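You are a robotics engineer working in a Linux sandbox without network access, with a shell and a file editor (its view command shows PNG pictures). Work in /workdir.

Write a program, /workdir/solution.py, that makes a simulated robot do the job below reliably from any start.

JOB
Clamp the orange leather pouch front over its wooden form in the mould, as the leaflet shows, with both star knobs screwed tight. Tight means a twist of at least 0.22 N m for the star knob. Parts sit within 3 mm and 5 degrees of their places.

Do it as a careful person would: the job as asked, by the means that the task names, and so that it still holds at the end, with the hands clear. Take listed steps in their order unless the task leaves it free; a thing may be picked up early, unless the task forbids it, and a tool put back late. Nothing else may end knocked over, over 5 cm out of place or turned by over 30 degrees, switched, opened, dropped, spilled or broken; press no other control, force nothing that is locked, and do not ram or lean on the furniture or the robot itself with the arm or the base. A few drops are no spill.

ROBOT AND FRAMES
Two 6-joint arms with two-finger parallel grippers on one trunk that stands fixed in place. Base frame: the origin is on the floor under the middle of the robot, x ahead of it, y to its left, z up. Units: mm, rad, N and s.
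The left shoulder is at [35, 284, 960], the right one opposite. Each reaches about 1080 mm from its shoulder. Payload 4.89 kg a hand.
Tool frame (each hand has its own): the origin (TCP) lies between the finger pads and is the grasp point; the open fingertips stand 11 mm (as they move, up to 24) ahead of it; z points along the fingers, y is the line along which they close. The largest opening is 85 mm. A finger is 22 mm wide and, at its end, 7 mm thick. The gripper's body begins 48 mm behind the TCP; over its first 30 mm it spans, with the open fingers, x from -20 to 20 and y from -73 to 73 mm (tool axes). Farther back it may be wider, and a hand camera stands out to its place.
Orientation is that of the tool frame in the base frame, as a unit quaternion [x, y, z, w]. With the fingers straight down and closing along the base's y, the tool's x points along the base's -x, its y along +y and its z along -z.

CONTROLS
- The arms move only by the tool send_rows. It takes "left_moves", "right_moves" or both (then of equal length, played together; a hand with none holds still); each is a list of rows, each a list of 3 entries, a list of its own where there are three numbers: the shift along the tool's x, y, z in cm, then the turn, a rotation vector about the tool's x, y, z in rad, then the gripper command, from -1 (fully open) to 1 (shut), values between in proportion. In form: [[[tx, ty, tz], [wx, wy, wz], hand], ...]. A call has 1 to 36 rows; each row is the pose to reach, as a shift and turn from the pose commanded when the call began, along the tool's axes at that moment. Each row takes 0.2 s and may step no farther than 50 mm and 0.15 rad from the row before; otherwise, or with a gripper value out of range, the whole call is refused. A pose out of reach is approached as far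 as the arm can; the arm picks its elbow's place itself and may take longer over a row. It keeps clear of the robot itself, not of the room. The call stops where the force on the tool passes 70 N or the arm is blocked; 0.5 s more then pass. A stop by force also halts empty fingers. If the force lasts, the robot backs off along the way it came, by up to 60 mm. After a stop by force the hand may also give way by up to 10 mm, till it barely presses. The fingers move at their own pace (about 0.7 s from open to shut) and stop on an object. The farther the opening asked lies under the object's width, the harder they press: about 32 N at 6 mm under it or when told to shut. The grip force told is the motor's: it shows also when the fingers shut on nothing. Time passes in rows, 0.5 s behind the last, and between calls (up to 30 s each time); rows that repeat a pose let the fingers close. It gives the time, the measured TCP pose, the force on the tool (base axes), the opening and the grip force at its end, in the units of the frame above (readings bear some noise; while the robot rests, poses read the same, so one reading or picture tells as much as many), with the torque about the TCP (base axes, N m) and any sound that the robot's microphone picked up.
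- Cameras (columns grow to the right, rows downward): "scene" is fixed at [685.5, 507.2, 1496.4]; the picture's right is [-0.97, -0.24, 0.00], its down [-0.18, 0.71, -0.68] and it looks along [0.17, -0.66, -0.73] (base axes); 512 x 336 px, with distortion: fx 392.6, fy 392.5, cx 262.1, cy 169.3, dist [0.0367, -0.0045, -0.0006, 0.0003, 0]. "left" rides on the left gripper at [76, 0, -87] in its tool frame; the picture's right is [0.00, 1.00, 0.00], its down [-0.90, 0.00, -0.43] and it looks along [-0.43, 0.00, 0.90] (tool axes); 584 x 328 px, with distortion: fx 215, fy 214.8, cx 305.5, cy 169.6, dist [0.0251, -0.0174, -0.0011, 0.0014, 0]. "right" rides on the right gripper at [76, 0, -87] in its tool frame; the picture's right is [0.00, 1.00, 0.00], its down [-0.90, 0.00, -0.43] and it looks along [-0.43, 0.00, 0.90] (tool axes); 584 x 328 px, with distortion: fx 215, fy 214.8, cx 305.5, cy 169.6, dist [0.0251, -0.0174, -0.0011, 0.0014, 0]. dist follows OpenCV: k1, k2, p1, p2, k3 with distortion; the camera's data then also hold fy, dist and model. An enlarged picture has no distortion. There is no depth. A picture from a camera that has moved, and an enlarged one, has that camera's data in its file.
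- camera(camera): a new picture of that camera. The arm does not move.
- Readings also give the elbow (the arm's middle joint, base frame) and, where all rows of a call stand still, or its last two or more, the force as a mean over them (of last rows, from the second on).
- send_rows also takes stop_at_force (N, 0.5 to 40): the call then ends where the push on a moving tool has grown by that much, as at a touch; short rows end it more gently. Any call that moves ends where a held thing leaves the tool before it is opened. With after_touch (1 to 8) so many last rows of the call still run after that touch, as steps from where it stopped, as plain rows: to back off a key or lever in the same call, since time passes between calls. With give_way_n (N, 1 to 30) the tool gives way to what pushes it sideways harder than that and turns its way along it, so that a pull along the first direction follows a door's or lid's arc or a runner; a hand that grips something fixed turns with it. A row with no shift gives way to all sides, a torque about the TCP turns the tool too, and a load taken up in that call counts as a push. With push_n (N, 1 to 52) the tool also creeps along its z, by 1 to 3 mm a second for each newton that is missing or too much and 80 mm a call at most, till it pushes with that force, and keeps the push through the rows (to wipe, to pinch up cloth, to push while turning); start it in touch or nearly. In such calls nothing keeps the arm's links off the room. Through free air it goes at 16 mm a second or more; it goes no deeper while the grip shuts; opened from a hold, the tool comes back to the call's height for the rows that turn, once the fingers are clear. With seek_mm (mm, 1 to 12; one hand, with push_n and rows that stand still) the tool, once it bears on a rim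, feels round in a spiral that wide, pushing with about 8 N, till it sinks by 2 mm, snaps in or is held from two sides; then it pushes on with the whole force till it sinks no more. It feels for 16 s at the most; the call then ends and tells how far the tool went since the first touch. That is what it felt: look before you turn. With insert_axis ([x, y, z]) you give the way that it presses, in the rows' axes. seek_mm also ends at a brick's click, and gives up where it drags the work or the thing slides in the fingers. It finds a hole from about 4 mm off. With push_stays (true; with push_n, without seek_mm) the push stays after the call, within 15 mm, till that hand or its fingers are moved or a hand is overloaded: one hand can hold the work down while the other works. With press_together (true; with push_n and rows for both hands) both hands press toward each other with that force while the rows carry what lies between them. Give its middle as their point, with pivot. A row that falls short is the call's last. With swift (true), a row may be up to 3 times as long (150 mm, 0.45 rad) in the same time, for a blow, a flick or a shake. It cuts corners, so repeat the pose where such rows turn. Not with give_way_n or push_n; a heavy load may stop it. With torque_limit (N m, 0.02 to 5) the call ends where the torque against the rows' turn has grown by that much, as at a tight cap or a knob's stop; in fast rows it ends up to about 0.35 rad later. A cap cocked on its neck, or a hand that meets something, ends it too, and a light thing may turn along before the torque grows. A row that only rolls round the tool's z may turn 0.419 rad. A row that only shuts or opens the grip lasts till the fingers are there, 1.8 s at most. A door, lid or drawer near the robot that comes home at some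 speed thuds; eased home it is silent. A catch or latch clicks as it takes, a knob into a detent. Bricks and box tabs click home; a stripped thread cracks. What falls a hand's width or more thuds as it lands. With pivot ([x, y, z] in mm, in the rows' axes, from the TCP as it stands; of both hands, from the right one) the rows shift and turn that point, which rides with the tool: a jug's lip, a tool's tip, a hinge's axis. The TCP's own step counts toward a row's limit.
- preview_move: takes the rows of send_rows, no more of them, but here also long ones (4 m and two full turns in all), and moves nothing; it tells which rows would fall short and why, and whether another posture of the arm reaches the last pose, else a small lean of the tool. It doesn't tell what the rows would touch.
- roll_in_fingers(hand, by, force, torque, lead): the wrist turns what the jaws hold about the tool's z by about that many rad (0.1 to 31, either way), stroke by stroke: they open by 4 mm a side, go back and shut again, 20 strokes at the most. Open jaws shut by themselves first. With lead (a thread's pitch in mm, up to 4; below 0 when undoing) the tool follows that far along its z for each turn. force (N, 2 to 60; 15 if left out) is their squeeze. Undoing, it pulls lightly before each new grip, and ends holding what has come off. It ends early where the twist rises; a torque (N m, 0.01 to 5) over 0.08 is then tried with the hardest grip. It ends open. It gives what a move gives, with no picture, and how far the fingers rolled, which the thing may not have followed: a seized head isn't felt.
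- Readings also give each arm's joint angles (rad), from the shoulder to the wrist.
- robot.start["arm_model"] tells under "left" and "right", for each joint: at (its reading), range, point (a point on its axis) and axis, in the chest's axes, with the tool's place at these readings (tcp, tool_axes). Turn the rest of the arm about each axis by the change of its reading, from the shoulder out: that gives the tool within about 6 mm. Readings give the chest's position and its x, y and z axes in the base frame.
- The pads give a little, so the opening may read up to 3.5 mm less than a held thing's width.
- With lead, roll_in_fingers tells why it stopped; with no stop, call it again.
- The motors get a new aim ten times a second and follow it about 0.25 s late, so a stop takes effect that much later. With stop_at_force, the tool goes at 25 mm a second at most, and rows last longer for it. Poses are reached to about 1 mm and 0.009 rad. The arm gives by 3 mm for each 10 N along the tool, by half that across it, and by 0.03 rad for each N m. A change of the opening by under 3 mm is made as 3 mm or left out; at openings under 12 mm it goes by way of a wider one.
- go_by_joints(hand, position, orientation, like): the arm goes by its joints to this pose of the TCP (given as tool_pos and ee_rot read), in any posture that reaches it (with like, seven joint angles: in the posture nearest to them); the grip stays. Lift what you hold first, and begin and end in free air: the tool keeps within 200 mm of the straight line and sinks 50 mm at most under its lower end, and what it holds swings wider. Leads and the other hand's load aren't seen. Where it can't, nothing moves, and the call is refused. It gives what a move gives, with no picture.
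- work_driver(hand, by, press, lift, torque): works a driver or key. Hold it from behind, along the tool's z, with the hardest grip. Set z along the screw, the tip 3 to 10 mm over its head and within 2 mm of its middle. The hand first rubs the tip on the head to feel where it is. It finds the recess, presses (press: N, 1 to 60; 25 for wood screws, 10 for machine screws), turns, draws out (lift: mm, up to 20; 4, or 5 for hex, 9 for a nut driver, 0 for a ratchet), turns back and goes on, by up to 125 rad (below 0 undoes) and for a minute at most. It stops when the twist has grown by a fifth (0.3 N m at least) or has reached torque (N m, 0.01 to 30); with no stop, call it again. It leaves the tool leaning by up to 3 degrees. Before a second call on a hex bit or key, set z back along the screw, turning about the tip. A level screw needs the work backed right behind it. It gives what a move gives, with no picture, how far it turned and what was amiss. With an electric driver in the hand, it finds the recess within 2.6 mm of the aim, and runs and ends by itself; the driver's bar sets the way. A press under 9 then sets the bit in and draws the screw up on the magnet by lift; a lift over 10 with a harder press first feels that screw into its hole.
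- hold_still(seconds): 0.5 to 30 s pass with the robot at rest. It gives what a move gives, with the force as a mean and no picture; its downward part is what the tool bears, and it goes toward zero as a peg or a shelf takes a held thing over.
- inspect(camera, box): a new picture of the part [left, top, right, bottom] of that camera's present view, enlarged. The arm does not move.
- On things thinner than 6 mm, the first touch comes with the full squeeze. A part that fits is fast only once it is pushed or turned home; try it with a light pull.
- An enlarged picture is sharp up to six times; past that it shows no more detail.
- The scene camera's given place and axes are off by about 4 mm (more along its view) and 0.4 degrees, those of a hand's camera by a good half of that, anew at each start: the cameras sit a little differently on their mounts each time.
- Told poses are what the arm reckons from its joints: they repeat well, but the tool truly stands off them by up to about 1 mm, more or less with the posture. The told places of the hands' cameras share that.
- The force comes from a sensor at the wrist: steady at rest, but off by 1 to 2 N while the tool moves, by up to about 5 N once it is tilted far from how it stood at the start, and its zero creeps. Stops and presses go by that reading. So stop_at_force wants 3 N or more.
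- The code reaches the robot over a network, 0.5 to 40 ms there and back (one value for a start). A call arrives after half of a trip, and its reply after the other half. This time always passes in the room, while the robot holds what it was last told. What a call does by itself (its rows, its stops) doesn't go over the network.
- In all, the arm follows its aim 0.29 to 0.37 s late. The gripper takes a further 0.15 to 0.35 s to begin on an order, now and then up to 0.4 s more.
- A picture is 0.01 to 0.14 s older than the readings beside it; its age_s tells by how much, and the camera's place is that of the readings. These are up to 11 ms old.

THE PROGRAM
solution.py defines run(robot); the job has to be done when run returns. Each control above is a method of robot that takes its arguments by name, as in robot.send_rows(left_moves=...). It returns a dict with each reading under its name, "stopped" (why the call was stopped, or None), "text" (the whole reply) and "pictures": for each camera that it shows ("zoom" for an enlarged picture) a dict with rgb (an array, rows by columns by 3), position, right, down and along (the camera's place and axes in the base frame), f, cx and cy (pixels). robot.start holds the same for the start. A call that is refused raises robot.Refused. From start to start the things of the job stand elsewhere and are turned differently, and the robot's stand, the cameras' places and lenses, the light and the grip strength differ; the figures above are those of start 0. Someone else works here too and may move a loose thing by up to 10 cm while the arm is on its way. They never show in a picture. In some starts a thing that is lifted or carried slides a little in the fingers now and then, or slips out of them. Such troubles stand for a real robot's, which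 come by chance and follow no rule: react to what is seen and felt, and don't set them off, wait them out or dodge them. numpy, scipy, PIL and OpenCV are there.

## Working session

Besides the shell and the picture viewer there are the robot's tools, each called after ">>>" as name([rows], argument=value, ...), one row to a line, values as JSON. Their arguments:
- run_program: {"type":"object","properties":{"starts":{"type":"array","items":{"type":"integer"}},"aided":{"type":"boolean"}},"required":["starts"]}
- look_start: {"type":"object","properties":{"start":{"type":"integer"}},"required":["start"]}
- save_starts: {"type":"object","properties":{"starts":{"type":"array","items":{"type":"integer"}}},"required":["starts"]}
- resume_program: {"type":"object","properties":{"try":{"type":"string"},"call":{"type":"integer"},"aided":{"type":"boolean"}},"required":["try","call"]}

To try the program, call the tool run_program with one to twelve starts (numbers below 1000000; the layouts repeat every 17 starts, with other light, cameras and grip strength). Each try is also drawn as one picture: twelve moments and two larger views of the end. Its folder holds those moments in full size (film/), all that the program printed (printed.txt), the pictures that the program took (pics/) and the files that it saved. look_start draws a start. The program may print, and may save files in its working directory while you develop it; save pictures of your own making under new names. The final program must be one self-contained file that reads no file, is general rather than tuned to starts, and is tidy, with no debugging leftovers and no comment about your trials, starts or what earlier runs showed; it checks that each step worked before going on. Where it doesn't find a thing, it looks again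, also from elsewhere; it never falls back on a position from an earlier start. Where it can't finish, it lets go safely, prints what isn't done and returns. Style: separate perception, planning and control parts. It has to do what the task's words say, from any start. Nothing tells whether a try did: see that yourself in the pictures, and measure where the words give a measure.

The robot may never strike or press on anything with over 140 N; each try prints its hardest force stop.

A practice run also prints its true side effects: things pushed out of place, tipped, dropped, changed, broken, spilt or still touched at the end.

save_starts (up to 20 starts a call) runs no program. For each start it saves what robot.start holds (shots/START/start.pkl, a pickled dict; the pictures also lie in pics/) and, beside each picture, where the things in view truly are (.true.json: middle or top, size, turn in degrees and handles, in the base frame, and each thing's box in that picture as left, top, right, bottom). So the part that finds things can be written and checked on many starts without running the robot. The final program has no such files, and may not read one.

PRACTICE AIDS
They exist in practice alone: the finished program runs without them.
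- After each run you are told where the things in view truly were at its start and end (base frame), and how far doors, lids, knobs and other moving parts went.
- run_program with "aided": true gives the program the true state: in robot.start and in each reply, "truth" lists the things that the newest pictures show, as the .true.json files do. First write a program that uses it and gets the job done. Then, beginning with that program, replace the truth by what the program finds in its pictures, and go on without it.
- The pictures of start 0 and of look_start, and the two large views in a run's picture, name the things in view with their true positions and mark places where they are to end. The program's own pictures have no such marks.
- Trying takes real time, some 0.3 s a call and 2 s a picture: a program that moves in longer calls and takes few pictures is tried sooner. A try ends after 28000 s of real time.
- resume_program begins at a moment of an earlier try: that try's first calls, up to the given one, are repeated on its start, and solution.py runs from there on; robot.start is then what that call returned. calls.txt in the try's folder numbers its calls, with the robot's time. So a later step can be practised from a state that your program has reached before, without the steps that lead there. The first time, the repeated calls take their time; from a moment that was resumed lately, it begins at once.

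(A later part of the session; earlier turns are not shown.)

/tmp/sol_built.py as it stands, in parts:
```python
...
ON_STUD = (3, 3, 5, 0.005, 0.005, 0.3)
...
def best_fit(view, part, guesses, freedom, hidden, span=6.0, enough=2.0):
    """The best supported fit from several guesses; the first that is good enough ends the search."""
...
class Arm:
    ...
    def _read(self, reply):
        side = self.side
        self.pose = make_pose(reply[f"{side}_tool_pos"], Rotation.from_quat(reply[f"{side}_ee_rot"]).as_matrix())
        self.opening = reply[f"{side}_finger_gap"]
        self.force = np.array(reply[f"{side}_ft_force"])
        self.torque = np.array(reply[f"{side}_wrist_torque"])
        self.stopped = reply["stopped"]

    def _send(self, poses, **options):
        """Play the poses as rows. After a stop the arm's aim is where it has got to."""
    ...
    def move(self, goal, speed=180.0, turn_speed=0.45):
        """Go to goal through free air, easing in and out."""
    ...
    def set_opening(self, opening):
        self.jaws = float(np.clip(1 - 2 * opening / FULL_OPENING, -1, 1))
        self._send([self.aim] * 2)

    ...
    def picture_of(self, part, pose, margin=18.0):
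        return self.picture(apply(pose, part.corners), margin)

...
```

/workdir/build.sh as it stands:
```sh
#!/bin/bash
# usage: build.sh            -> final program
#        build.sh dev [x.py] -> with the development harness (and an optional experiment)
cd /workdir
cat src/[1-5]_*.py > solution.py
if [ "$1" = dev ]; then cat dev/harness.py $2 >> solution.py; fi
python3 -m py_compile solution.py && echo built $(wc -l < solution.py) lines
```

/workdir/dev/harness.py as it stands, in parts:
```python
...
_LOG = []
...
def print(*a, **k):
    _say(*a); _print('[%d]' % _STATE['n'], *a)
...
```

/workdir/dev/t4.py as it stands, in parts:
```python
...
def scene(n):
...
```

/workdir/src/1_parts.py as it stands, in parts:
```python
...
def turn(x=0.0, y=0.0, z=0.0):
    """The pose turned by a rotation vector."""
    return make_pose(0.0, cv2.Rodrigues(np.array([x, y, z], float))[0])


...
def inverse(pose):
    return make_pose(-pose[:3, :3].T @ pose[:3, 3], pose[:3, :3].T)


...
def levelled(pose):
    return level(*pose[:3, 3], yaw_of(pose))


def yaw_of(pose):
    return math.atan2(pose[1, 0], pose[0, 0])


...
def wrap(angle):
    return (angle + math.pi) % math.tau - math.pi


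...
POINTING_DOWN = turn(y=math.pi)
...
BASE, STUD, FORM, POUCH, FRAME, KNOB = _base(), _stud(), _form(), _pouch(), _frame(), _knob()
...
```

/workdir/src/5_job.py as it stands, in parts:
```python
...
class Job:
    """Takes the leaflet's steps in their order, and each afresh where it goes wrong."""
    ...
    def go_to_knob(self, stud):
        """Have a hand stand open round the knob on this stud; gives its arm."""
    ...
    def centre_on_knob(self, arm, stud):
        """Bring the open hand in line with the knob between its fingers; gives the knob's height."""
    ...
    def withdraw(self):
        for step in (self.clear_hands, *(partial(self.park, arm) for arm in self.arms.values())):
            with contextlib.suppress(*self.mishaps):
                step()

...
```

```bash
cd /workdir; cat src/4_control.py; cat dev/harness.py; grep -n "def knob_grasp" -A14 src/3_planning.py
```

```text
# ======================================================================================
# Control
# ======================================================================================


class Setback(Exception):
    """A step did not work out; it can be tried afresh."""


class Arm:
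    """One arm with its gripper and its camera."""

    MAX_ROWS = 34
    MAX_SCREW_ANGLE = 31.0

    def __init__(self, robot, side):
        self.robot, self.side = robot, side
        start = robot.start
        self._read(start)
        self.aim = self.pose
        self.jaws = -1.0
        chest = make_pose(start["chest position"], np.transpose(start["chest axes"]))
        self.reach = Reach(side, start["arm_model"][side], chest, self.pose)
        self.lens = start["pictures"][side]
        self.told_mount = inverse(self.pose) @ camera_pose(self.lens)
        self.mount = self.told_mount

    def _read(self, reply):
        side = self.side
        self.pose = make_pose(reply[f"{side}_tool_pos"], Rotation.from_quat(reply[f"{side}_ee_rot"]).as_matrix())
        self.opening = reply[f"{side}_finger_gap"]
        self.force = np.array(reply[f"{side}_ft_force"])
        self.torque = np.array(reply[f"{side}_wrist_torque"])
        self.stopped = reply["stopped"]

    def _send(self, poses, **options):
        """Play the poses as rows. After a stop the arm's aim is where it has got to."""
        steps = [inverse(self.aim) @ pose for pose in poses]
        rows = [[(step[:3, 3] / 10).tolist(), rotation_of(step).tolist(), self.jaws] for step in steps]
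        self._read(self.robot.send_rows(**{f"{self.side}_moves": rows}, **options))
        self.aim = self.pose if self.stopped or "push_n" in options else poses[-1]
        if self.stopped and "left the tool" in self.stopped and self.jaws > 0.99:
            raise Setback("the part slipped out of the fingers")

    def move(self, goal, speed=180.0, turn_speed=0.45):
        """Go to goal through free air, easing in and out."""
        pose_at, angle = self.reach.path(self.aim, goal)
        length = distance(self.aim, goal)
        rows = max(length / speed, angle / turn_speed) / 0.2
        legs = max(1, math.ceil(max(rows / (self.MAX_ROWS - 4), angle / 3.0)))
        count = math.ceil(rows / legs) + 2
        ramp = np.minimum(np.minimum(np.arange(count) + 1, count - np.arange(count)), 2.0)
        for leg in range(legs):
            shares = (leg + np.r_[np.cumsum(ramp) / ramp.sum(), 1.0]) / legs
            self._send([pose_at(share) for share in shares])
            if self.stopped:
                raise Setback(f"the {self.side} hand was stopped on its way")
        if distance(self.pose, goal) > 10 or angle_between(self.pose, goal) > 0.06:
            self.aim = self.pose
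            raise Setback(f"the {self.side} hand fell short of its pose")
        if length > 50:
            # Rows count from the robot's own aim, which readings show only through the joints' scatter.
            self.aim = self.reach.path(goal, self.pose)[0](0.25)

    def feel_towards(self, goal, force):
        """Go slowly towards goal; tells whether the tool met something on the way."""
        start, way = self.aim, goal[:3, 3] - self.aim[:3, 3]
        pose_at, angle = self.reach.path(start, goal)
        count = min(max(1, math.ceil(distance(start, goal) / 3), math.ceil(angle / 0.015)), self.MAX_ROWS)
        self._send([pose_at((k + 1) / count) for k in range(count)], stop_at_force=force)
        if self.stopped and "on the row's line" in self.stopped:
            self.aim = pose_at((self.pose[:3, 3] - start[:3, 3]) @ way / (way @ way + 1e-9))
        return bool(self.stopped)

    def seek_down(self, force, radius):
        """Feel round in a spiral for the way down, then push on."""
        down = (self.aim[:3, :3].T @ (0, 0, -1)).tolist()
        self._send([self.aim] * 4, push_n=force, seek_mm=radius, insert_axis=down)

    def set_opening(self, opening):
        self.jaws = float(np.clip(1 - 2 * opening / FULL_OPENING, -1, 1))
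        self._send([self.aim] * 2)

    def open_wide(self):
        if self.jaws > -1:
            self.set_opening(FULL_OPENING)

    def grips_something(self):
        return self.jaws > 0.99 and self.opening > 6

    def holds(self, width):
        return self.grips_something() and abs(self.opening - width) < 4.5

    def rise_to(self, z):
        if self.aim[2, 3] < z - 1:
            self.move(self.reach.nearest(raised(self.aim, z - self.aim[2, 3])), speed=120.0)

    def screw(self, depth, squeeze, torque):
        """Turn what is between the jaws so far down its thread; tells whether the torque was reached."""
        angle = min(depth / THREAD_PITCH * math.tau, self.MAX_SCREW_ANGLE)
        self._read(self.robot.roll_in_fingers(hand=self.side, by=angle, force=squeeze, torque=torque,
                                              lead=math.copysign(THREAD_PITCH, angle)))
        tight = "torque asked for" in (self.stopped or "")
        self.aim, self.jaws = self.pose, 1 - 2 * self.opening / FULL_OPENING
        if self.opening < KNOB.grip_width + 8:
            self.set_opening(KNOB.grip_width + JAW_MARGIN)
        return tight

    def picture(self, points=None, margin=12.0):
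        """The camera's whole view, or the view enlarged round points with a margin in mm."""
        limits = np.array(self.lens["rgb"].shape[1::-1])
        low, high = np.zeros(2), limits
        if points is not None:
            local = apply(inverse(self.pose @ self.mount), points)
            depth = np.maximum(local[:, 2:], 20.0)
            pixels = (self.lens["cx"], self.lens["cy"]) + self.lens["f"] * local[:, :2] / depth
            border = self.lens["f"] * margin / depth
            low = np.clip((pixels - border).min(0), 0, limits - limits // 6)
            high = np.clip((pixels + border).max(0), low + limits // 6, limits)
        shot = self.robot.inspect(camera=self.side, box=[int(v) for v in (*low, *high)])["pictures"]["zoom"]
        tool = camera_pose(shot) @ inverse(self.told_mount)
        return View(shot, tool @ self.mount, tool, self.opening)

    def picture_of(self, part, pose, margin=18.0):
        return self.picture(apply(pose, part.corners), margin)

    def calibrate(self):
        """Find the camera's true place on the hand, unless that is known. The jaws must be fully open."""
        if self.mount is self.told_mount:
            mount = measure_mount(self.picture_of(OPEN_PADS, self.pose, margin=8.0))
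            self.mount = self.mount if mount is None else mount



# ------------------------------ development harness (not part of the final program) ------------------------------
import pickle as _pk, time as _tm, traceback as _tb
_LOG = []
_STATE = {'clock': 0.0, 'n': 0}
def _ps(p):
    if p is None: return 'None'
    return '(%.1f %.1f %.1f yaw %.1f tilt %.1f)' % (*p[:3, 3], np.degrees(yaw_of(p)), np.degrees(tilt_of(p)))
def _say(*a):
    _print('[%3d %6.1f]' % (_STATE['n'], _STATE['clock']), *a, file=_FILE, flush=True)
_FILE = open('log.txt', 'w'); _print = print
def print(*a, **k):
    _say(*a); _print('[%d]' % _STATE['n'], *a)
def _pack(r):
    r = dict(r)
    if r.get('pictures'):
        r['pictures'] = {k: dict(v, rgb=cv2.imencode('.png', np.ascontiguousarray(v['rgb']))[1]) for k, v in r['pictures'].items()}
    return r
class _Rec:
    def __init__(s, robot):
        s._r = robot; s.start = robot.start; s.Refused = robot.Refused
        _LOG.append(('start', {}, _pack(robot.start)))
    def __getattr__(s, name):
        f = getattr(s._r, name)
        def g(**kw):
            try:
                r = f(**kw)
            except s.Refused as e:
                _LOG.append((name, kw, str(e))); _say('REFUSED', name, e); raise
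            _LOG.append((name, kw, _pack(r)))
            _STATE['n'] += 1; _STATE['clock'] = r.get('clock', _STATE['clock'])
            extra = [l for l in r['text'].split('\n') if l.strip() and not l.startswith(('left_', 'right_', 'chest', 'clock')) and 'joints allow' not in l]
            if name not in ('inspect', 'camera') and (r['stopped'] or extra):
                side = kw.get('hand') or ('left' if 'left_moves' in kw else 'right')
                _say('   ~', name, side, r[side + '_tool_pos'], 'F', r[side + '_ft_force'], 'T', r[side + '_wrist_torque'], 'gap', r[side + '_finger_gap'], [e.replace('the force on the tool changed by as much as was asked', 'TOUCH').split('; the commanded')[0][:110] for e in extra] or r['stopped'])
            return r
        return g
def _wrap(owner, name, show):
    f = owner[name] if isinstance(owner, dict) else getattr(owner, name)
    def g(*a, **k):
        r = f(*a, **k)
        t = show(r, *a, **k)
        if t: _say(t)
        return r
    if isinstance(owner, dict): owner[name] = g
    else: setattr(owner, name, g)
_VIEWS = []
def _keep(tag, view, things):
    _VIEWS.append((tag, _STATE['n'], view.camera, view.tool, [(p.name, q) for p, q in things]))
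def _ml(r, view, part, guess, *a, **k):
    _keep('lying', view, [(part, guess), (part, r)])
    return '  lying %s guess %s -> %s' % (part.name, _ps(guess), _ps(r))
def _mh(r, view, part, expected, *a, **k):
    _keep('held', view, [(part, view.tool @ expected), (part, None if r is None else view.tool @ r)])
    if r is None: return '  held %s None' % part.name
    d = inverse(expected) @ r
    return '  held %s tool-in-part %s change %s rot %s' % (part.name, inverse(r)[:3, 3].round(1), d[:3, 3].round(1), np.degrees(rotation_of(d)).round(1))
def _lm(r, job, view, guesses, *a, **k):
    _keep('mould', view, [(BASE, guesses[0]), (BASE, job.base if r else None)])
    return '  mould %s %s' % (r, _ps(job.base))
def _ms(r, view, guess, *a, **k):
    _keep('stud', view, [(STUD, guess), (STUD, r)])
    return '  stud %s -> %s' % (_ps(guess), _ps(r))
_G = globals()
_wrap(_G, 'measure_lying', _ml); _wrap(_G, 'measure_held', _mh); _wrap(_G, 'measure_stud', _ms)
_wrap(_G, 'measure_mount', lambda r, v: '  mount %s' % (None if r is None else r[:3, 3].round(1)))
_wrap(_G, 'find_mat_height', lambda r, *a: '  mat height %.1f' % r)
_wrap(Scene, 'locate_mould', _lm)
def _mk(r, view, expected):
    _keep('knob', view, [(KNOB, view.tool @ expected), (KNOB, None if r is None else view.tool @ r)])
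    return '  knob %s in tool %s' % (_ps(None if r is None else view.tool @ r), None if r is None else r[:3, 3].round(1))
_wrap(_G, 'measure_turned_knob', _mk)
_wrap(Job, 'choose', lambda r, job, part, *a, **k: 'PLAN %s %s into_mould=%s cost %.2f grasp %s lean %.2f goal %s' % (part.name, r[1].side, r[1].into_mould, r[1].cost, r[1].grip.pose[:3, 3].round(0), math.pi - tilt_of(r[0].pose @ r[1].grip.pose), _ps(r[1].goal)))
def _ft(r, arm, goal, *a, **k):
    job = _STATE['job']
    if job.load:
        return '  felt %s: part in base frame %s F %s' % (r, _ps(inverse(job.scene.base) @ job.load.pose), arm.force)
_wrap(Arm, 'feel_towards', _ft)
_wrap(Arm, 'seek_down', lambda r, arm, *a, **k: _ft('seek', arm, None))
_wrap(Job, '__init__', lambda r, job, *a: _STATE.update(job=job))
MAX_SETBACKS = 16
_run = run
def run(robot):
    t = _tm.process_time()
    try:
        _run(_Rec(robot))
    except Exception:
        _tb.print_exc(file=__import__('sys').stdout)
    _say('END cpu %.1f' % (_tm.process_time() - t))
    _pk.dump({'log': _LOG, 'views': _VIEWS}, open('rec.pkl', 'wb'))
106:def knob_grasp(pose, tool):
107-    """The tool's pose for turning a knob that stands at pose, with the heading that the tool has."""
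108-    return pose @ grasp_pose(KNOB, 0, 0, yaw_of(tool @ inverse(POINTING_DOWN)) - yaw_of(pose), 0.0)
109-
110-
111-@cache
112-def top_grips(part):
113-    """Grips of a part from above. Upright ones in its middle are cheapest."""
114-    if part is KNOB:
115-        headings = [(k * math.pi / 6, 0.2 * (k % 2)) for k in range(12)]
116-    else:
117-        headings = [(0.0, 0.0), (math.pi, 0.0)]
118-    return [Grip(grasp_pose(part, x, y, heading, lean), part.grip_width, place_cost + heading_cost + 5 * abs(lean),
119-                 fits_mould=lean == 0 or part in (FORM, POUCH))
120-            for x, y, place_cost in part.grip_places for heading, heading_cost in headings
```

```bash
cd /workdir; cat src/2_perception.py
```

```text
# ======================================================================================
# Perception
# ======================================================================================

MAP_CELL = 2.5
WORK_AREA = (400.0, -700.0, 1150.0, 700.0)  # x and y, from and to, of what the arms can work on

# How far a pose may stray from its guess: along and about the part's x, y and z.
LYING_FLAT = (10, 10, 10, 0.002, 0.002, 0.2)
LYING_ANYHOW = (10, 10, 10, 0.2, 0.2, 0.2)
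ON_KNOWN_LEVEL = (10, 10, 0.15, 0.002, 0.002, 0.3)
SLIDING = (10, 10, 0.001, 1e-5, 1e-5, 1e-5)
IN_FINGERS = (5, 4, 5, 0.06, 0.1, 0.15)
ON_STUD = (3, 3, 5, 0.005, 0.005, 0.3)
CAMERA_MOUNT = (4, 4, 4, 0.003, 0.003, 0.005)


def camera_pose(picture):
    axes = np.column_stack([picture["right"], picture["down"], picture["along"]])
    return make_pose(picture["position"], Rotation.from_matrix(axes).as_matrix())


class View:
    """An undistorted picture of a hand camera, with where the camera and the tool stood."""

    def __init__(self, picture, camera, tool, opening):
        self.image = picture["rgb"].astype(np.float32)
        self.shape = self.image.shape[:2]
        self.focal = picture["f"]
        self.centre = np.array([picture["cx"], picture["cy"]]) - 0.5
        self.camera, self.tool = camera, tool
        self.eye = camera[:3, 3]
        self.gripper = self.mask([apply(tool, solid) for solid in finger_solids(opening)], margin=1.5)

    def project(self, points):
        local = (points - self.eye) @ self.camera[:3, :3]
        return self.centre + self.focal * local[..., :2] / np.maximum(local[..., 2:], 1.0)

    def scale_at(self, point):
        """Pixels to the mm at a point."""
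        return self.focal / max((point - self.eye) @ self.camera[:3, 2], 1.0)

    def along_sight(self, pose, height, pivot):
        """The pose lifted by height, its point pivot staying on its line of sight."""
        sight = apply(pose, pivot) - self.eye
        return shift(*(sight * height / sight[2])) @ pose

    def point_at(self, pixel, z):
        """The point at height z that a pixel shows."""
        sight = self.camera[:3, :3] @ np.r_[(pixel - self.centre) / self.focal, 1.0]
        return self.eye + sight * (z - self.eye[2]) / sight[2]

    def mask(self, solids, margin=0.0):
        """The pixels that convex solids cover, with a margin in mm."""
        mask = np.zeros(self.shape, np.uint8)
        for solid in solids:
            outline = cv2.convexHull(np.clip(self.project(solid), -4000, 4000).round().astype(np.int32))
            cv2.fillConvexPoly(mask, outline, 1)
            if margin:
                width = min(2 * margin * self.scale_at(solid.mean(0)), 60)
                cv2.polylines(mask, [outline], True, 1, max(1, round(width)))
        return mask.astype(bool)

    @cached_property
    def colours(self):
        """The material that each pixel shows. The green mat sets white balance and exposure."""
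        logs = np.log(cv2.GaussianBlur(self.image, (0, 0), 0.8) + 4)
        red, blue, bright = logs[..., 0] - logs[..., 1], logs[..., 2] - logs[..., 1], logs[..., 1]
        green = (red < -0.1) & (red + blue < -0.35) & (bright > 3.6) & ~self.gripper
        if green.mean() > 0.03:
            red = red - np.median(red[green]) - 0.37
            blue = blue - np.median(blue[green]) - 0.2
            bright = bright - np.percentile(bright[green], 60)
        else:
            bright = bright - math.log(90)
        return np.select(
            [self.gripper,
             (red < -0.15) & (red + blue < -0.3) & (bright > -1.1),
             red > 0.48,
             (red > 0.06) & (blue < np.interp(bright, (-0.3, 0.15), (-0.42, -0.2))),
             (red < 0.2) & (bright < -0.3),
             (np.abs(red) < 0.16) & (blue > -0.2)],
            [HIDDEN, MAT, LEATHER, WOOD, DARK, METAL], OTHER).astype(np.uint8)

    def colour_map(self, area, z, cell=MAP_CELL):
        """The materials seen on the level plane at height z; rows run along y, columns along x."""
        xs, ys = np.meshgrid(np.arange(area[0], area[2], cell), np.arange(area[1], area[3], cell))
        pixels = self.project(np.dstack([xs, ys, np.full_like(xs, z)])).astype(np.float32)
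        return cv2.remap(self.colours, pixels, None, cv2.INTER_NEAREST, borderValue=HIDDEN)


def find_mat_height(left, right):
    """The height at which two views agree best on what is mat and what is not."""
    def agreement(z):
        maps = [view.colour_map(WORK_AREA, z, cell=6.0) for view in (left, right)]
        seen = (maps[0] != HIDDEN) & (maps[1] != HIDDEN)
        a, b = ((colours == MAT) & seen for colours in maps)
        return (a & b).sum() / ((a | b).sum() + 50)

    lowest_eye = min(left.eye[2], right.eye[2])
    return max(np.arange(lowest_eye - 650, lowest_eye - 200, 4.0), key=agreement)


def bare_mat(views, z):
    """Map of the work area: where the mat lies bare in the views."""
    maps = np.array([view.colour_map(WORK_AREA, z) for view in views])
    bare = (maps == MAT).any(0) & ((maps == MAT) | (maps == HIDDEN)).all(0)
    count, patches, stats, _ = cv2.connectedComponentsWithStats(bare.astype(np.uint8), connectivity=4)
    areas = stats[1:, cv2.CC_STAT_AREA]
    return np.isin(patches, 1 + np.flatnonzero(areas > 0.2 * areas.max())) if count > 1 else bare


def mat_outline(bare):
    """Corners of the mat, or None where too little of it shows."""
    cells = np.argwhere(bare)[:, ::-1] * MAP_CELL + WORK_AREA[:2]
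    return cv2.boxPoints(cv2.minAreaRect(cells.astype(np.float32))) if len(cells) > 4000 else None


def far_edge(outline):
    """The middle and the outward heading of the mat's edge that is farthest from the robot."""
    middles = (outline + np.roll(outline, 1, axis=0)) / 2
    middle = middles[middles[:, 0].argmax()]
    outward = middle - outline.mean(0)
    return middle, math.atan2(outward[1], outward[0])


def footprint_filter(part, yaw):
    """A kernel that rewards the part's colour on its footprint and punishes it just outside."""
    half = math.ceil((np.linalg.norm(part.size[:2]) / 2 + 16) / MAP_CELL)
    inside = np.zeros((2 * half + 1,) * 2, np.uint8)
    for solid in placed(part, turn(z=yaw)):
        cv2.fillConvexPoly(inside, cv2.convexHull((solid[:, :2] / MAP_CELL + half).round().astype(np.int32)), 1)
    away = cv2.distanceTransform(1 - inside, cv2.DIST_L2, 3) * MAP_CELL
    border = np.where(away < 16, np.minimum(away, 8), 0)
    return (inside / inside.sum() - border / border.sum()).astype(np.float32)


def spot(view, part, z, outline, beyond, ignore=()):
    """Rough level poses of what looks like the part: on the mat, likeliest first, then up to beyond mm beside it.

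    Which end is which stays open. z is the height that the part is taken to stand on, and
    pixels of the colours in ignore count neither for nor against it.
    """
    area = (*(outline.min(0) - 150), *(outline.max(0) + 150))
    colours = view.colour_map(area, z + 0.6 * part.size[2])
    evidence = np.where(np.isin(colours, (HIDDEN, *ignore)), 0.3, colours == part.colour).astype(np.float32)
    yaws = np.arange(36 if part.symmetry == 1 else 1) * math.pi / 36
    scores = np.array([cv2.filter2D(evidence, -1, footprint_filter(part, yaw)) for yaw in yaws])
    best, on_mat, beside = scores.max(0), [], []
    for _ in range(12):
        row, column = np.unravel_index(best.argmax(), best.shape)
        if best[row, column] < 0.33:
            break
        x, y = area[0] + column * MAP_CELL, area[1] + row * MAP_CELL
        inside = cv2.pointPolygonTest(outline, (float(x), float(y)), True)
        if inside > -beyond:
            (on_mat if inside > -30 else beside).append(level(x, y, z, yaws[scores[:, row, column].argmax()]))
        cv2.circle(best, (int(column), int(row)), round(0.4 * part.size[0] / MAP_CELL) + 4, 0, -1)
    return on_mat + beside


def find_edges(view, colour, pixels, normals, printed, span):
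    """How far along its normal an edge lies from each pixel, and how strong that edge is.

    Edges that have the given colour on one of their sides are preferred.
    """
    step = 0.5 if span < 5 else 1.0
    arm = round(2 / step)
    count = math.ceil(span / step) + 1
    offsets = np.arange(-count - arm, count + arm + 1) * step
    line = pixels[:, None] + offsets[:, None] * normals[:, None]
    sideways = (normals[:, ::-1] * (1, -1))[:, None]
    profiles = sum(cv2.remap(view.image, (line + k * sideways).astype(np.float32), None, cv2.INTER_CUBIC,
                             borderMode=cv2.BORDER_REPLICATE) for k in (-1.2, 0, 1.2)) / 3

    def at(k):
        return profiles[:, arm + k:profiles.shape[1] - arm + k]

    rise = np.linalg.norm(at(arm) + at(arm // 2) - at(-arm) - at(-arm // 2), axis=2) / 2
    strengths = np.where(printed[:, None], 2 * (np.minimum(at(arm), at(-arm)) - at(0)).mean(2), rise)
    before, here, after = strengths[:, :-2], strengths[:, 1:-1], strengths[:, 2:]
    offsets = offsets[arm + 1:-arm - 1]
    own = cv2.remap(view.colours, line.astype(np.float32), None, cv2.INTER_NEAREST) == colour
    preference = np.where(own[:, 1:-2 * arm - 1] | own[:, 2 * arm + 1:-1], 1.0, 0.35)
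    peaks = np.where((here >= before) & (here > after), np.maximum(here, 0), 0)
    scores = np.sqrt(peaks) * preference * np.exp(-0.5 * (offsets / span) ** 2)
    pick = np.arange(len(pixels)), scores.argmax(1)
    bend = np.minimum(before[pick] - 2 * here[pick] + after[pick], -1e-6)
    return offsets[pick[1]] + step * np.clip((before[pick] - after[pick]) / (2 * bend), -1, 1), peaks[pick]


@dataclass
class Fit:
    pose: np.ndarray
    support: float  # share of the part's edges in view that the picture confirms
    in_view: float  # share of the part's edges that are in view


def edges_in_view(view, part, pose, hidden):
    """The part's edge points that the view can show, with their pixels and normals there."""
    seen = [rim.seen_from(apply(inverse(pose), view.eye)) for rim in part.rims]
    points, tangents = (np.vstack(arrays) for arrays in zip(*seen))
    printed = np.concatenate([np.full(len(p), rim.printed) for rim, (p, _) in zip(part.rims, seen)])
    pixels = view.project(apply(pose, points))
    along = unit(view.project(apply(pose, points + 0.1 * tangents)) - pixels)
    shown = ((pixels > 3) & (pixels < np.array(view.shape[::-1]) - 4)).all(1)
    shown[shown] = ~hidden[tuple(pixels[shown].round().astype(int).T[::-1])]
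    return points[shown], pixels[shown], along[shown, ::-1] * (1, -1), printed[shown], shown.sum() / max(len(shown), 1)


def fit_edges(view, part, guess, freedom, hidden, span=6.0):
    """Move the part from its guessed pose until its edges lie on those of the picture.

    Edges are sought up to span mm away at first, then ever nearer.
    """
    pose, weak = guess, 10.0
    scale = view.scale_at(apply(guess, part.middle))
    stiffness = 1 / np.square(freedom)
    for reach in [s for s in (9, 9, 6, 6, 4, 2.5, 1.5, 1, 0.7) if s <= span]:
        reach = max(reach * scale, 1.5)
        points, pixels, normals, printed, _ = edges_in_view(view, part, pose, hidden)
        if len(points) < 12:
            return Fit(pose, 0.0, 0.0)
        offsets, strengths = find_edges(view, part.colour, pixels, normals, printed, reach)
        local = apply(inverse(view.camera) @ pose, points)
        pull = np.c_[normals, -(normals * local[:, :2]).sum(1) / local[:, 2]] * view.focal / local[:, 2:]
        pull = pull @ view.camera[:3, :3].T @ pose[:3, :3]
        slopes = np.c_[pull, np.cross(points, pull)]
        strayed = inverse(guess) @ pose
        strayed = np.r_[strayed[:3, 3], rotation_of(strayed)]
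        change, tolerance = np.zeros(6), max(reach / 4, 0.5)
        for width in (3 * tolerance, 1.5 * tolerance, tolerance, tolerance):
            weights = (strengths > weak) / (1 + ((offsets - slopes @ change) / width) ** 2) ** 2
            weighted = slopes.T * weights / (2 * tolerance) ** 2
            change = np.linalg.solve(weighted @ slopes + np.diag(stiffness), weighted @ offsets - stiffness * strayed)
        pose = pose @ shift(*change[:3]) @ turn(*change[3:])
    points, pixels, normals, printed, in_view = edges_in_view(view, part, pose, hidden)
    if len(points) < 12:
        return Fit(pose, 0.0, 0.0)
    tolerance = max(0.5 * scale, 1.0)
    offsets, strengths = find_edges(view, part.colour, pixels, normals, printed, 1.5 * tolerance)
    return Fit(pose, float(np.mean((np.abs(offsets) < tolerance) & (strengths > weak))), in_view)


def best_fit(view, part, guesses, freedom, hidden, span=6.0, enough=2.0):
    """The best supported fit from several guesses; the first that is good enough ends the search."""
    best = Fit(np.eye(4), -1.0, 0.0)
    for guess in guesses:
        fit = fit_edges(view, part, guess, freedom, hidden, span)
        if fit.support > best.support:
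            best = fit
        if best.support >= enough:
            break
    return best


def colour_share(view, part, pose, hidden):
    """How much of the part's outline in the picture has the part's colour."""
    covered = view.mask(placed(part, pose)) & ~hidden
    return float((view.colours[covered] == part.colour).mean()) if covered.any() else 0.0


def is_convincing(view, part, fit, hidden, support=0.7):
    """Whether edges and colour bear a fit out; better edges than asked for make up for some colour."""
    spare = fit.support - support
    return spare >= 0 and fit.in_view >= 0.25 and colour_share(view, part, fit.pose, hidden) > 0.45 - 0.7 * spare


def turned_variants(part, pose):
    """The poses that a rough sighting cannot tell apart."""
    if part.symmetry == 1:
        return [pose, pose @ HALF_TURN]
    return [pose @ turn(z=k * math.tau / part.symmetry / 3) for k in range(3)]


def slab_guesses(view, part, guess, mat_z):
    """Poses to try for a flat part near guess: lying level, and propped up on something."""
    variants = turned_variants(part, guess)
    lifts = [mat_z + height - guess[2, 3] for height in (0, 10, BASE_TOP, KNOB_SEAT, STUD_TOP)]
    leans = [turn(), *(turn(x=a) for a in (0.25, -0.25)), *(turn(y=a) for a in (0.2, -0.2))]
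    return variants, [view.along_sight(pose, lift, part.middle) @ lean
                      for lean in leans for lift in lifts for pose in variants]


def dark_patch(view, point):
    """The middle pixel of the dark patch that shows most near a point, or None."""
    near = view.mask([point + block((-12, 12), (-12, 12), (0,))])
    kernel = np.ones((2 * round(view.scale_at(point)) + 1,) * 2, np.uint8)
    dark = cv2.morphologyEx((view.colours == DARK).astype(np.uint8), cv2.MORPH_OPEN, kernel)
    _, patches = cv2.connectedComponents(dark)
    counts = np.bincount(patches[near], minlength=2)[1:]
    if counts.max() <= 0.15 * near.sum():
        return None
    moments = cv2.moments(cv2.convexHull(cv2.findNonZero((patches == 1 + counts.argmax()).astype(np.uint8))))
    return np.array([moments["m10"], moments["m01"]]) / max(moments["m00"], 1.0)


def knob_guesses(view, guess, mat_z):
    """Poses to try for a knob near guess: upright on a known level, and anyhow."""
    pixel = dark_patch(view, apply(guess, (0, 0, KNOB_HEAD)))
    if pixel is None:
        return [], []

    def at_patch(pose, floor):
        head = apply(resting(KNOB, pose, floor), (0, 0, KNOB_HEAD))
        return shift(*view.point_at(pixel, head[2])) @ pose @ shift(z=-KNOB_HEAD)

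    on_mat = guess[2, 3] < mat_z + 8 or is_toppled(KNOB, guess)
    upright = turned_variants(KNOB, turn(z=yaw_of(guess)))
    standing = [] if on_mat else turned_variants(KNOB, levelled(guess))
    standing += [at_patch(pose, mat_z) for pose in upright]
    if on_mat:
        standing += [shift(*guess[:2, 3], mat_z) @ pose for pose in upright]
    rests = [*upright, *(pose @ POINTING_DOWN for pose in upright),
             *(turn(z=k * math.pi / 6) @ turn(y=tilt) @ turn(z=spin)
               for tilt in (0.92, math.pi / 2, 0.35) for k in range(12) for spin in (0, math.pi / 6))]
    anyhow = [at_patch(pose, mat_z + floor) for floor in (0, KNOB_SEAT) for pose in rests]
    return standing, turned_variants(KNOB, guess) + anyhow


def measure_lying(view, part, guess, mat_z, support=0.7):
    """The pose of a part that lies near guess, level, propped up on something or toppled; else None."""
    hidden = view.gripper
    if part is KNOB:
        (level_guesses, others), freedom, sure = knob_guesses(view, guess, mat_z), ON_KNOWN_LEVEL, 0.88
    else:
        (level_guesses, others), freedom, sure = slab_guesses(view, part, guess, mat_z), LYING_FLAT, 0.8
    fit = max((best_fit(view, part, level_guesses, freedom, hidden, span, enough=0.97) for span in (9, 4)),
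              key=lambda fit: fit.support)
    if fit.support < sure:
        other = best_fit(view, part, others, LYING_ANYHOW, hidden, span=9, enough=sure + 0.07)
        if other.support > fit.support + 0.05:
            fit = best_fit(view, part, turned_variants(part, other.pose), LYING_ANYHOW, hidden)
    elif part is not KNOB:
        fit = fit_edges(view, part, fit.pose, LYING_ANYHOW, hidden, span=1.5)
    pose = levelled(fit.pose) if tilt_of(fit.pose) < 0.025 else fit.pose
    height = height_range(part, pose)[0] - mat_z
    if not is_convincing(view, part, fit, hidden, support) or not -MAT_THICKNESS - 8 < height < 90:
        return None
    # A small thing's distance is uncertain; a toppled knob that seems to be near the mat lies on it.
    return view.along_sight(pose, -height, part.middle) if is_toppled(part, pose) and abs(height) < 7 else pose


def measure_stud(view, guess, covers):
    """The pose of the stud that stands within a few mm of guess, in a mounted frame; else None."""
    hidden = view.gripper | view.mask(covers, margin=0.7)
    guesses = [guess @ shift(x, y) for x, y in itertools.product((0, 2.5, -2.5), repeat=2)]
    fit = best_fit(view, STUD, guesses, SLIDING, hidden, span=2.5, enough=0.97)
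    top = view.mask([apply(fit.pose, extruded(circle_outline(0, 6), [(0, STUD_TOP)]))])
    if fit.support > 0.75 and fit.in_view > 0.6 and top.any() and (view.colours[top] != WOOD).mean() > 0.7:
        return fit.pose
    return None


def measure_held(view, part, expected):
    """The pose in the tool frame of the part in the fingers, which may have slid or turned; else None."""
    pads = shift(z=14)
    spun = [expected] if part is not KNOB else turned_variants(KNOB, expected)

    def slid(alongs, downs, pitches):
        return [view.tool @ shift(x, 0, z) @ pads @ turn(y=pitch) @ inverse(pads) @ pose
                for pitch, x, z, pose in itertools.product(pitches, alongs, downs, spun)]

    fit = best_fit(view, part, slid((0, 5, -5), (0, 4, 8, 12), (0,)), IN_FINGERS, view.gripper, span=4, enough=0.96)
    if fit.support < 0.85:
        guesses = [fit.pose, *slid((0, 7, -7, 15, -15), (0, 6, 12), (0, 0.15, -0.15, 0.35, -0.35))]
        fit = best_fit(view, part, guesses, IN_FINGERS, view.gripper, span=4, enough=0.9)
    if not is_convincing(view, part, fit, view.gripper, 0.65):
        return None
    return nearest_alike(part, inverse(view.tool) @ fit.pose, expected)


def measure_turned_knob(view, expected):
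    """The pose in the tool frame of a knob between the fingers that has been turned on its stud; else None."""
    guesses = [view.tool @ pose @ shift(z=-sunk) for sunk in (1.5, 5) for pose in turned_variants(KNOB, expected)]
    fit = best_fit(view, KNOB, guesses, ON_STUD, view.gripper, span=4, enough=0.97)
    return inverse(view.tool) @ fit.pose if is_convincing(view, KNOB, fit, view.gripper, 0.6) else None


def measure_mount(view):
    """Where the camera truly sits in the tool frame, from the open finger pads; else None."""
    offsets = sorted(itertools.product((0, 3, -3, 6, -6), repeat=3), key=np.linalg.norm)[:60]
    nothing = np.zeros(view.shape, bool)
    fit = best_fit(view, OPEN_PADS, [view.tool @ shift(*offset) for offset in offsets], CAMERA_MOUNT, nothing,
                   span=2.5, enough=0.95)
    return inverse(fit.pose) @ view.camera if fit.support > 0.75 else None
```

```bash
cd /workdir; ls runs | tail -30; cat runs/024_start100/printed.txt; ls runs/024_start100; grep -h "TWIST" runs/025_*/printed.txt; grep -n "roll" runs/025_start75/log.txt | cut -c1-420
```

```text
023_start69
023_start70
023_start71
023_start72
023_start73
023_start74
024_start100
024_start101
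024_start102
024_start103
024_start104
024_start105
024_start106
024_start107
024_start108
024_start109
024_start110
024_start111
025_start107
025_start36
025_start45
025_start53
025_start75
025_start76
025_start77
025_start78
025_start79
025_start80
025_start81
025_start82
Done: the pouch front is clamped over its form and both star knobs are tight.
calls.txt
film
film.png
pics
printed.txt
solution.py
[199] TWIST stud 0 gap 36.0 N m/deg: 0.24/0.6 0.25/1.7 0.51/2.3 0.51/2.5 0.49/2.3 0.44/2.4 0.40/2.4 0.39/2.3 0.34/2.3 0.31/2.3 0.21/2.4 0.21/2.4 0.27/2.4 0.32/2.4
[242] TWIST stud 1 gap 36.0 N m/deg: 0.51/0.1 0.46/0.2 0.47/0.5 0.42/0.6 0.45/0.6 0.39/0.9 0.34/0.9 0.33/1.0 0.31/1.0 0.19/0.9 0.09/1.0 0.20/1.1 0.33/1.0 0.44/1.1
[220] TWIST stud 0 gap 35.6 N m/deg: 0.21/0.1 0.17/0.4 0.09/0.4 0.21/0.5 0.18/0.5 0.15/0.6 0.05/0.6 0.10/0.7 0.12/0.7 0.08/0.6 0.03/0.6 0.07/0.7 0.17/0.6 0.24/1.0
[262] TWIST stud 1 gap 35.6 N m/deg: 0.20/0.0 0.22/-0.0 0.18/-0.0 0.20/0.0 0.12/0.1 0.11/0.0 0.13/0.1 0.04/-0.0 0.00/0.1 0.04/0.0 0.03/-0.0 0.21/0.0 0.21/0.1 0.33/0.1
[236] TWIST stud 0 gap 35.6 N m/deg: 0.21/0.1 0.18/0.2 0.20/0.2 0.16/0.2 0.15/0.1 0.15/0.1 0.12/0.1 0.11/0.3 0.10/0.2 0.03/0.2 0.03/0.0 0.18/0.1 0.25/0.1 0.33/0.3
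[278] TWIST stud 1 gap 35.6 N m/deg: 0.20/-0.0 0.17/-0.0 0.13/-0.1 0.15/-0.0 0.12/-0.1 0.14/-0.2 0.09/-0.2 0.10/-0.2 0.06/-0.2 0.04/-0.2 0.03/-0.3 0.20/-0.2 0.22/-0.2 0.26/-0.2
[312] TWIST stud 0 gap 35.5 N m/deg: 0.24/0.2 0.15/0.2 0.16/0.2 0.13/0.1 0.14/0.1 0.20/0.2 0.05/0.2 0.06/0.1 0.02/0.1 0.02/0.1 0.05/0.2 0.09/0.1 0.35/0.2 0.44/0.2
[355] TWIST stud 1 gap 35.5 N m/deg: 0.18/0.1 0.19/0.1 0.12/0.1 0.17/0.0 0.15/0.1 0.12/0.1 0.09/0.1 0.10/0.1 0.02/0.1 0.05/0.1 0.00/0.0 0.14/0.1 0.16/0.2 0.26/0.1
[236] TWIST stud 0 gap 36.0 N m/deg: 0.26/0.3 0.40/0.4 0.39/0.7 0.27/0.9 0.20/1.1 0.23/1.3 0.11/1.3 0.14/1.5 0.24/1.5 0.23/1.6 0.16/1.6 0.02/1.7 0.09/1.8 0.26/1.9
[278] TWIST stud 1 gap 36.0 N m/deg: 0.31/0.4 0.33/0.8 0.25/1.1 0.32/1.5 0.26/1.8 0.21/2.0 0.23/2.3 0.10/2.4 0.21/2.6 0.23/2.6 0.19/2.7 0.10/2.9 0.07/2.8 0.21/3.0
[204] TWIST stud 0 gap 36.1 N m/deg: 0.29/0.2 0.26/0.7 0.23/1.0 0.24/1.4 0.17/1.7 0.26/2.0 0.22/2.2 0.21/2.4 0.16/2.5 0.18/2.7 0.18/2.8 0.15/2.9 0.07/3.0 0.17/3.0
[247] TWIST stud 1 gap 35.6 N m/deg: 0.37/0.1 0.32/0.1 0.26/0.1 0.24/0.1 0.30/0.1 0.25/0.1 0.14/0.1 0.23/0.1 0.15/0.1 0.02/0.1 0.15/0.1 0.19/0.2 0.37/0.2 0.46/0.2
[196] TWIST stud 0 gap 35.7 N m/deg: 0.26/0.3 0.21/0.3 0.21/0.2 0.17/0.2 0.19/0.1 0.25/0.2 0.19/0.2 0.20/0.2 0.14/0.3 0.01/0.3 0.00/0.3 0.20/0.3 0.37/0.3 0.44/0.3
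[238] TWIST stud 1 gap 35.7 N m/deg: 0.26/0.0 0.25/-0.0 0.22/-0.2 0.18/-0.1 0.18/-0.2 0.18/-0.2 0.07/-0.2 0.10/-0.1 0.10/-0.2 0.01/-0.2 0.19/-0.2 0.22/-0.1 0.41/-0.1 0.44/-0.0
[215] TWIST stud 0 gap 35.8 N m/deg: 0.13/0.4 0.21/1.0 0.24/1.9 0.28/2.6 0.29/3.4 0.41/3.3 0.37/3.3 0.23/3.3 0.41/3.3 0.25/3.2 0.26/3.3 0.22/3.3 0.18/3.2 0.27/3.3
[258] TWIST stud 1 gap 35.5 N m/deg: 0.26/0.1 0.53/0.1 0.28/0.3 0.20/0.4 0.16/0.4 0.24/0.4 0.35/0.4 0.34/0.4 0.26/0.4 0.12/0.4 0.05/0.4 0.28/0.4 0.54/0.5 0.12/0.6
[217] TWIST stud 0 gap 35.7 N m/deg: 0.41/0.3 0.40/0.3 0.35/0.3 0.35/0.3 0.31/0.3 0.24/0.3 0.26/0.2 0.19/0.3 0.18/0.2 0.05/0.1 0.05/0.2 0.22/0.2 0.31/0.2 0.37/0.3
[226] TWIST stud 0 gap 35.5 N m/deg: 0.30/0.2 0.34/0.2 0.44/0.3 0.36/0.3 0.35/0.2 0.31/0.3 0.20/0.3 0.09/0.2 0.15/0.2 0.10/0.2 0.23/0.1 0.36/0.2 0.43/0.2 0.53/0.3
[269] TWIST stud 1 gap 35.5 N m/deg: 0.25/0.1 0.47/0.2 0.28/0.3 0.14/0.3 0.39/0.4 0.18/0.4 0.13/0.5 0.26/0.4 0.05/0.4 0.04/0.5 0.06/0.4 0.08/0.5 0.10/0.5 0.42/0.6
[267] TWIST stud 0 gap 36.1 N m/deg: 0.17/0.3 0.19/0.5 0.22/0.8 0.19/1.0 0.16/1.1 0.19/1.3 0.16/1.4 0.15/1.4 0.12/1.5 0.06/1.5 0.01/1.5 0.09/1.4 0.09/1.5 0.16/1.6
[310] TWIST stud 1 gap 35.6 N m/deg: 0.23/-0.1 0.25/-0.0 0.23/-0.1 0.18/-0.1 0.17/0.0 0.01/-0.1 0.07/-0.1 0.05/-0.0 0.06/-0.1 0.00/-0.1 0.02/0.0 0.04/-0.0 0.33/0.0 0.35/-0.0
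[200] TWIST stud 0 gap 36.0 N m/deg: 0.10/0.1 0.36/0.3 0.38/0.7 0.22/1.0 0.29/1.2 0.28/1.4 0.28/1.5 0.23/1.8 0.18/1.9 0.22/2.0 0.10/2.1 0.06/2.1 0.12/2.2 0.27/2.3
[242] TWIST stud 1 gap 36.0 N m/deg: 0.26/0.2 0.26/0.4 0.37/0.7 0.30/0.8 0.21/1.1 0.24/1.1 0.23/1.2 0.24/1.4 0.21/1.5 0.16/1.5 0.09/1.6 0.09/1.6 0.18/1.6 0.30/1.8
57:[120  248.0]    ~ roll_in_fingers right [858.2, -247.2, 825.9] F [0.3, -0.6, 0.1] T [0.06, 0.03, 0.0] gap 54.8 ['fingers rolled: 18.326', 'strokes: 7']
59:[122  314.2]    ~ roll_in_fingers right [858.2, -247.3, 822.6] F [-0.1, -0.1, -0.8] T [0.01, -0.02, -0.01] gap 54.8 ['fingers rolled: 15.708', 'strokes: 6']
81:[164  446.4]    ~ roll_in_fingers right [860.8, -71.1, 827.1] F [-0.2, -0.7, 0.0] T [0.09, -0.04, 0.0] gap 54.8 ['fingers rolled: 19.722', 'strokes: 7']
83:[166  510.1]    ~ roll_in_fingers right [861.0, -71.5, 826.0] F [-1.3, -1.0, -0.3] T [0.13, -0.19, -0.01] gap 54.8 ['fingers rolled: 13.701', 'strokes: 6']
85:[169  540.6]    ~ roll_in_fingers right [860.4, -71.0, 822.6] F [-0.5, -1.3, -0.2] T [0.17, -0.08, -0.01] gap 54.8 ['fingers rolled: 4.136', 'strokes: 4', 'stopped: the twist at the wrist rose to the torque asked for']
90:[180  592.2]    ~ roll_in_fingers right [858.0, -247.0, 822.3] F [-0.3, -0.7, -0.5] T [0.08, -0.06, 0.0] gap 53.9 ['fingers rolled: 5.096', 'strokes: 4', 'stopped: the twist at the wrist rose to the torque asked for']
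95:[191  618.9]    ~ roll_in_fingers right [860.5, -71.4, 821.8] F [-0.4, -0.9, 0.2] T [0.12, -0.05, 0.0] gap 54.5 ['fingers rolled: 0.0', 'strokes: 2', 'stopped: the twist at the wrist rose to the torque asked for']
```

```bash
cd /workdir; cat > dev/exp_twist2.py <<'EOF'

_carry = Job.carry_out
def _twist(self):
    _carry(self)
    self.withdraw()
    for stud in (0, 1):
        arm = self.go_to_knob(stud)
        knob = self.scene.base @ self.scene.knobs[stud]
        have = yaw_of(arm.aim @ inverse(POINTING_DOWN))
        d = (yaw_of(knob) - have) % (math.pi / 3) - math.pi / 6
        arm.move(arm.aim @ turn(z=-d))
        self.centre_on_knob(arm, stud); self.centre_on_knob(arm, stud)
        arm._read(arm.robot.hold_still(seconds=1))
        zero = arm.torque[2]
        def yaw():
            exp = self.scene.base @ self.scene.knobs[stud]
            v = arm.picture_of(KNOB, exp)
            f = best_fit(v, KNOB, [exp], ON_STUD, v.gripper, span=4)
            self.scene.knobs[stud] = inverse(self.scene.base) @ levelled(f.pose)
            return np.degrees(yaw_of(f.pose))
        ya = yaw()
        arm.set_opening(0)
        y0 = yaw(); out = []
        t0 = yaw_of(arm.pose @ inverse(POINTING_DOWN))
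        print('TWIST stud', stud, 'gap', arm.opening, 'grip', _LOG[-2][2][arm.side + '_grasp_force'], 'on closing: %.1f deg, %.2f N m' % (ya - y0, arm.torque[2] - zero))
        for k in range(22):
            arm._send([arm.aim @ turn(z=0.01)] * 3)
            t = arm.torque[2] - zero; dy = y0 - yaw()
            out.append('%.2f/%.1f' % (t, dy))
            if dy > 8 or abs(t) > 0.7: break
        print('TWIST   N m/deg:', ' '.join(out), 'tool %.1f' % np.degrees(wrap(t0 - yaw_of(arm.pose @ inverse(POINTING_DOWN)))))
        arm.set_opening(55)
Job.carry_out = _twist
EOF
./build.sh dev dev/exp_twist2.py; cat dev/grip.py; cd dev; python3 grip.py 025
```

```text
built 1881 lines
import pickle,sys,glob,numpy as np
for d in sorted(glob.glob('/workdir/runs/%s_*'%sys.argv[1])):
    L=pickle.load(open(d+'/rec.pkl','rb'))['log']
    g={'left':[], 'right':[]}
    hands=set()
    for n,kw,r in L:
        if isinstance(r,dict):
            for s in g:
                if s+'_grasp_force' in r: g[s].append(r[s+'_grasp_force'])
        if n=='roll_in_fingers': hands.add(kw['hand'])
    print(d[-12:], {s:max(v) for s,v in g.items()}, hands)
025_start107 {'left': 39.2, 'right': 39.3} {'right', 'left'}
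/025_start36 {'left': 23.2, 'right': 23.4} {'right'}
/025_start45 {'left': 23.1, 'right': 23.2} {'right'}
/025_start53 {'left': 22.1, 'right': 22.5} {'right'}
/025_start75 {'left': 33.8, 'right': 34.2} {'right'}
/025_start76 {'left': 28.4, 'right': 28.2} {'right', 'left'}
/025_start77 {'left': 0.2, 'right': 29.7} {'right'}
/025_start78 {'left': 42.1, 'right': 42.4} {'right', 'left'}
/025_start79 {'left': 40.0, 'right': 40.1} {'right'}
/025_start80 {'left': 40.2, 'right': 40.3} {'right', 'left'}
/025_start81 {'left': 28.9, 'right': 28.6} {'right', 'left'}
/025_start82 {'left': 0.2, 'right': 37.3} {'right'}
```

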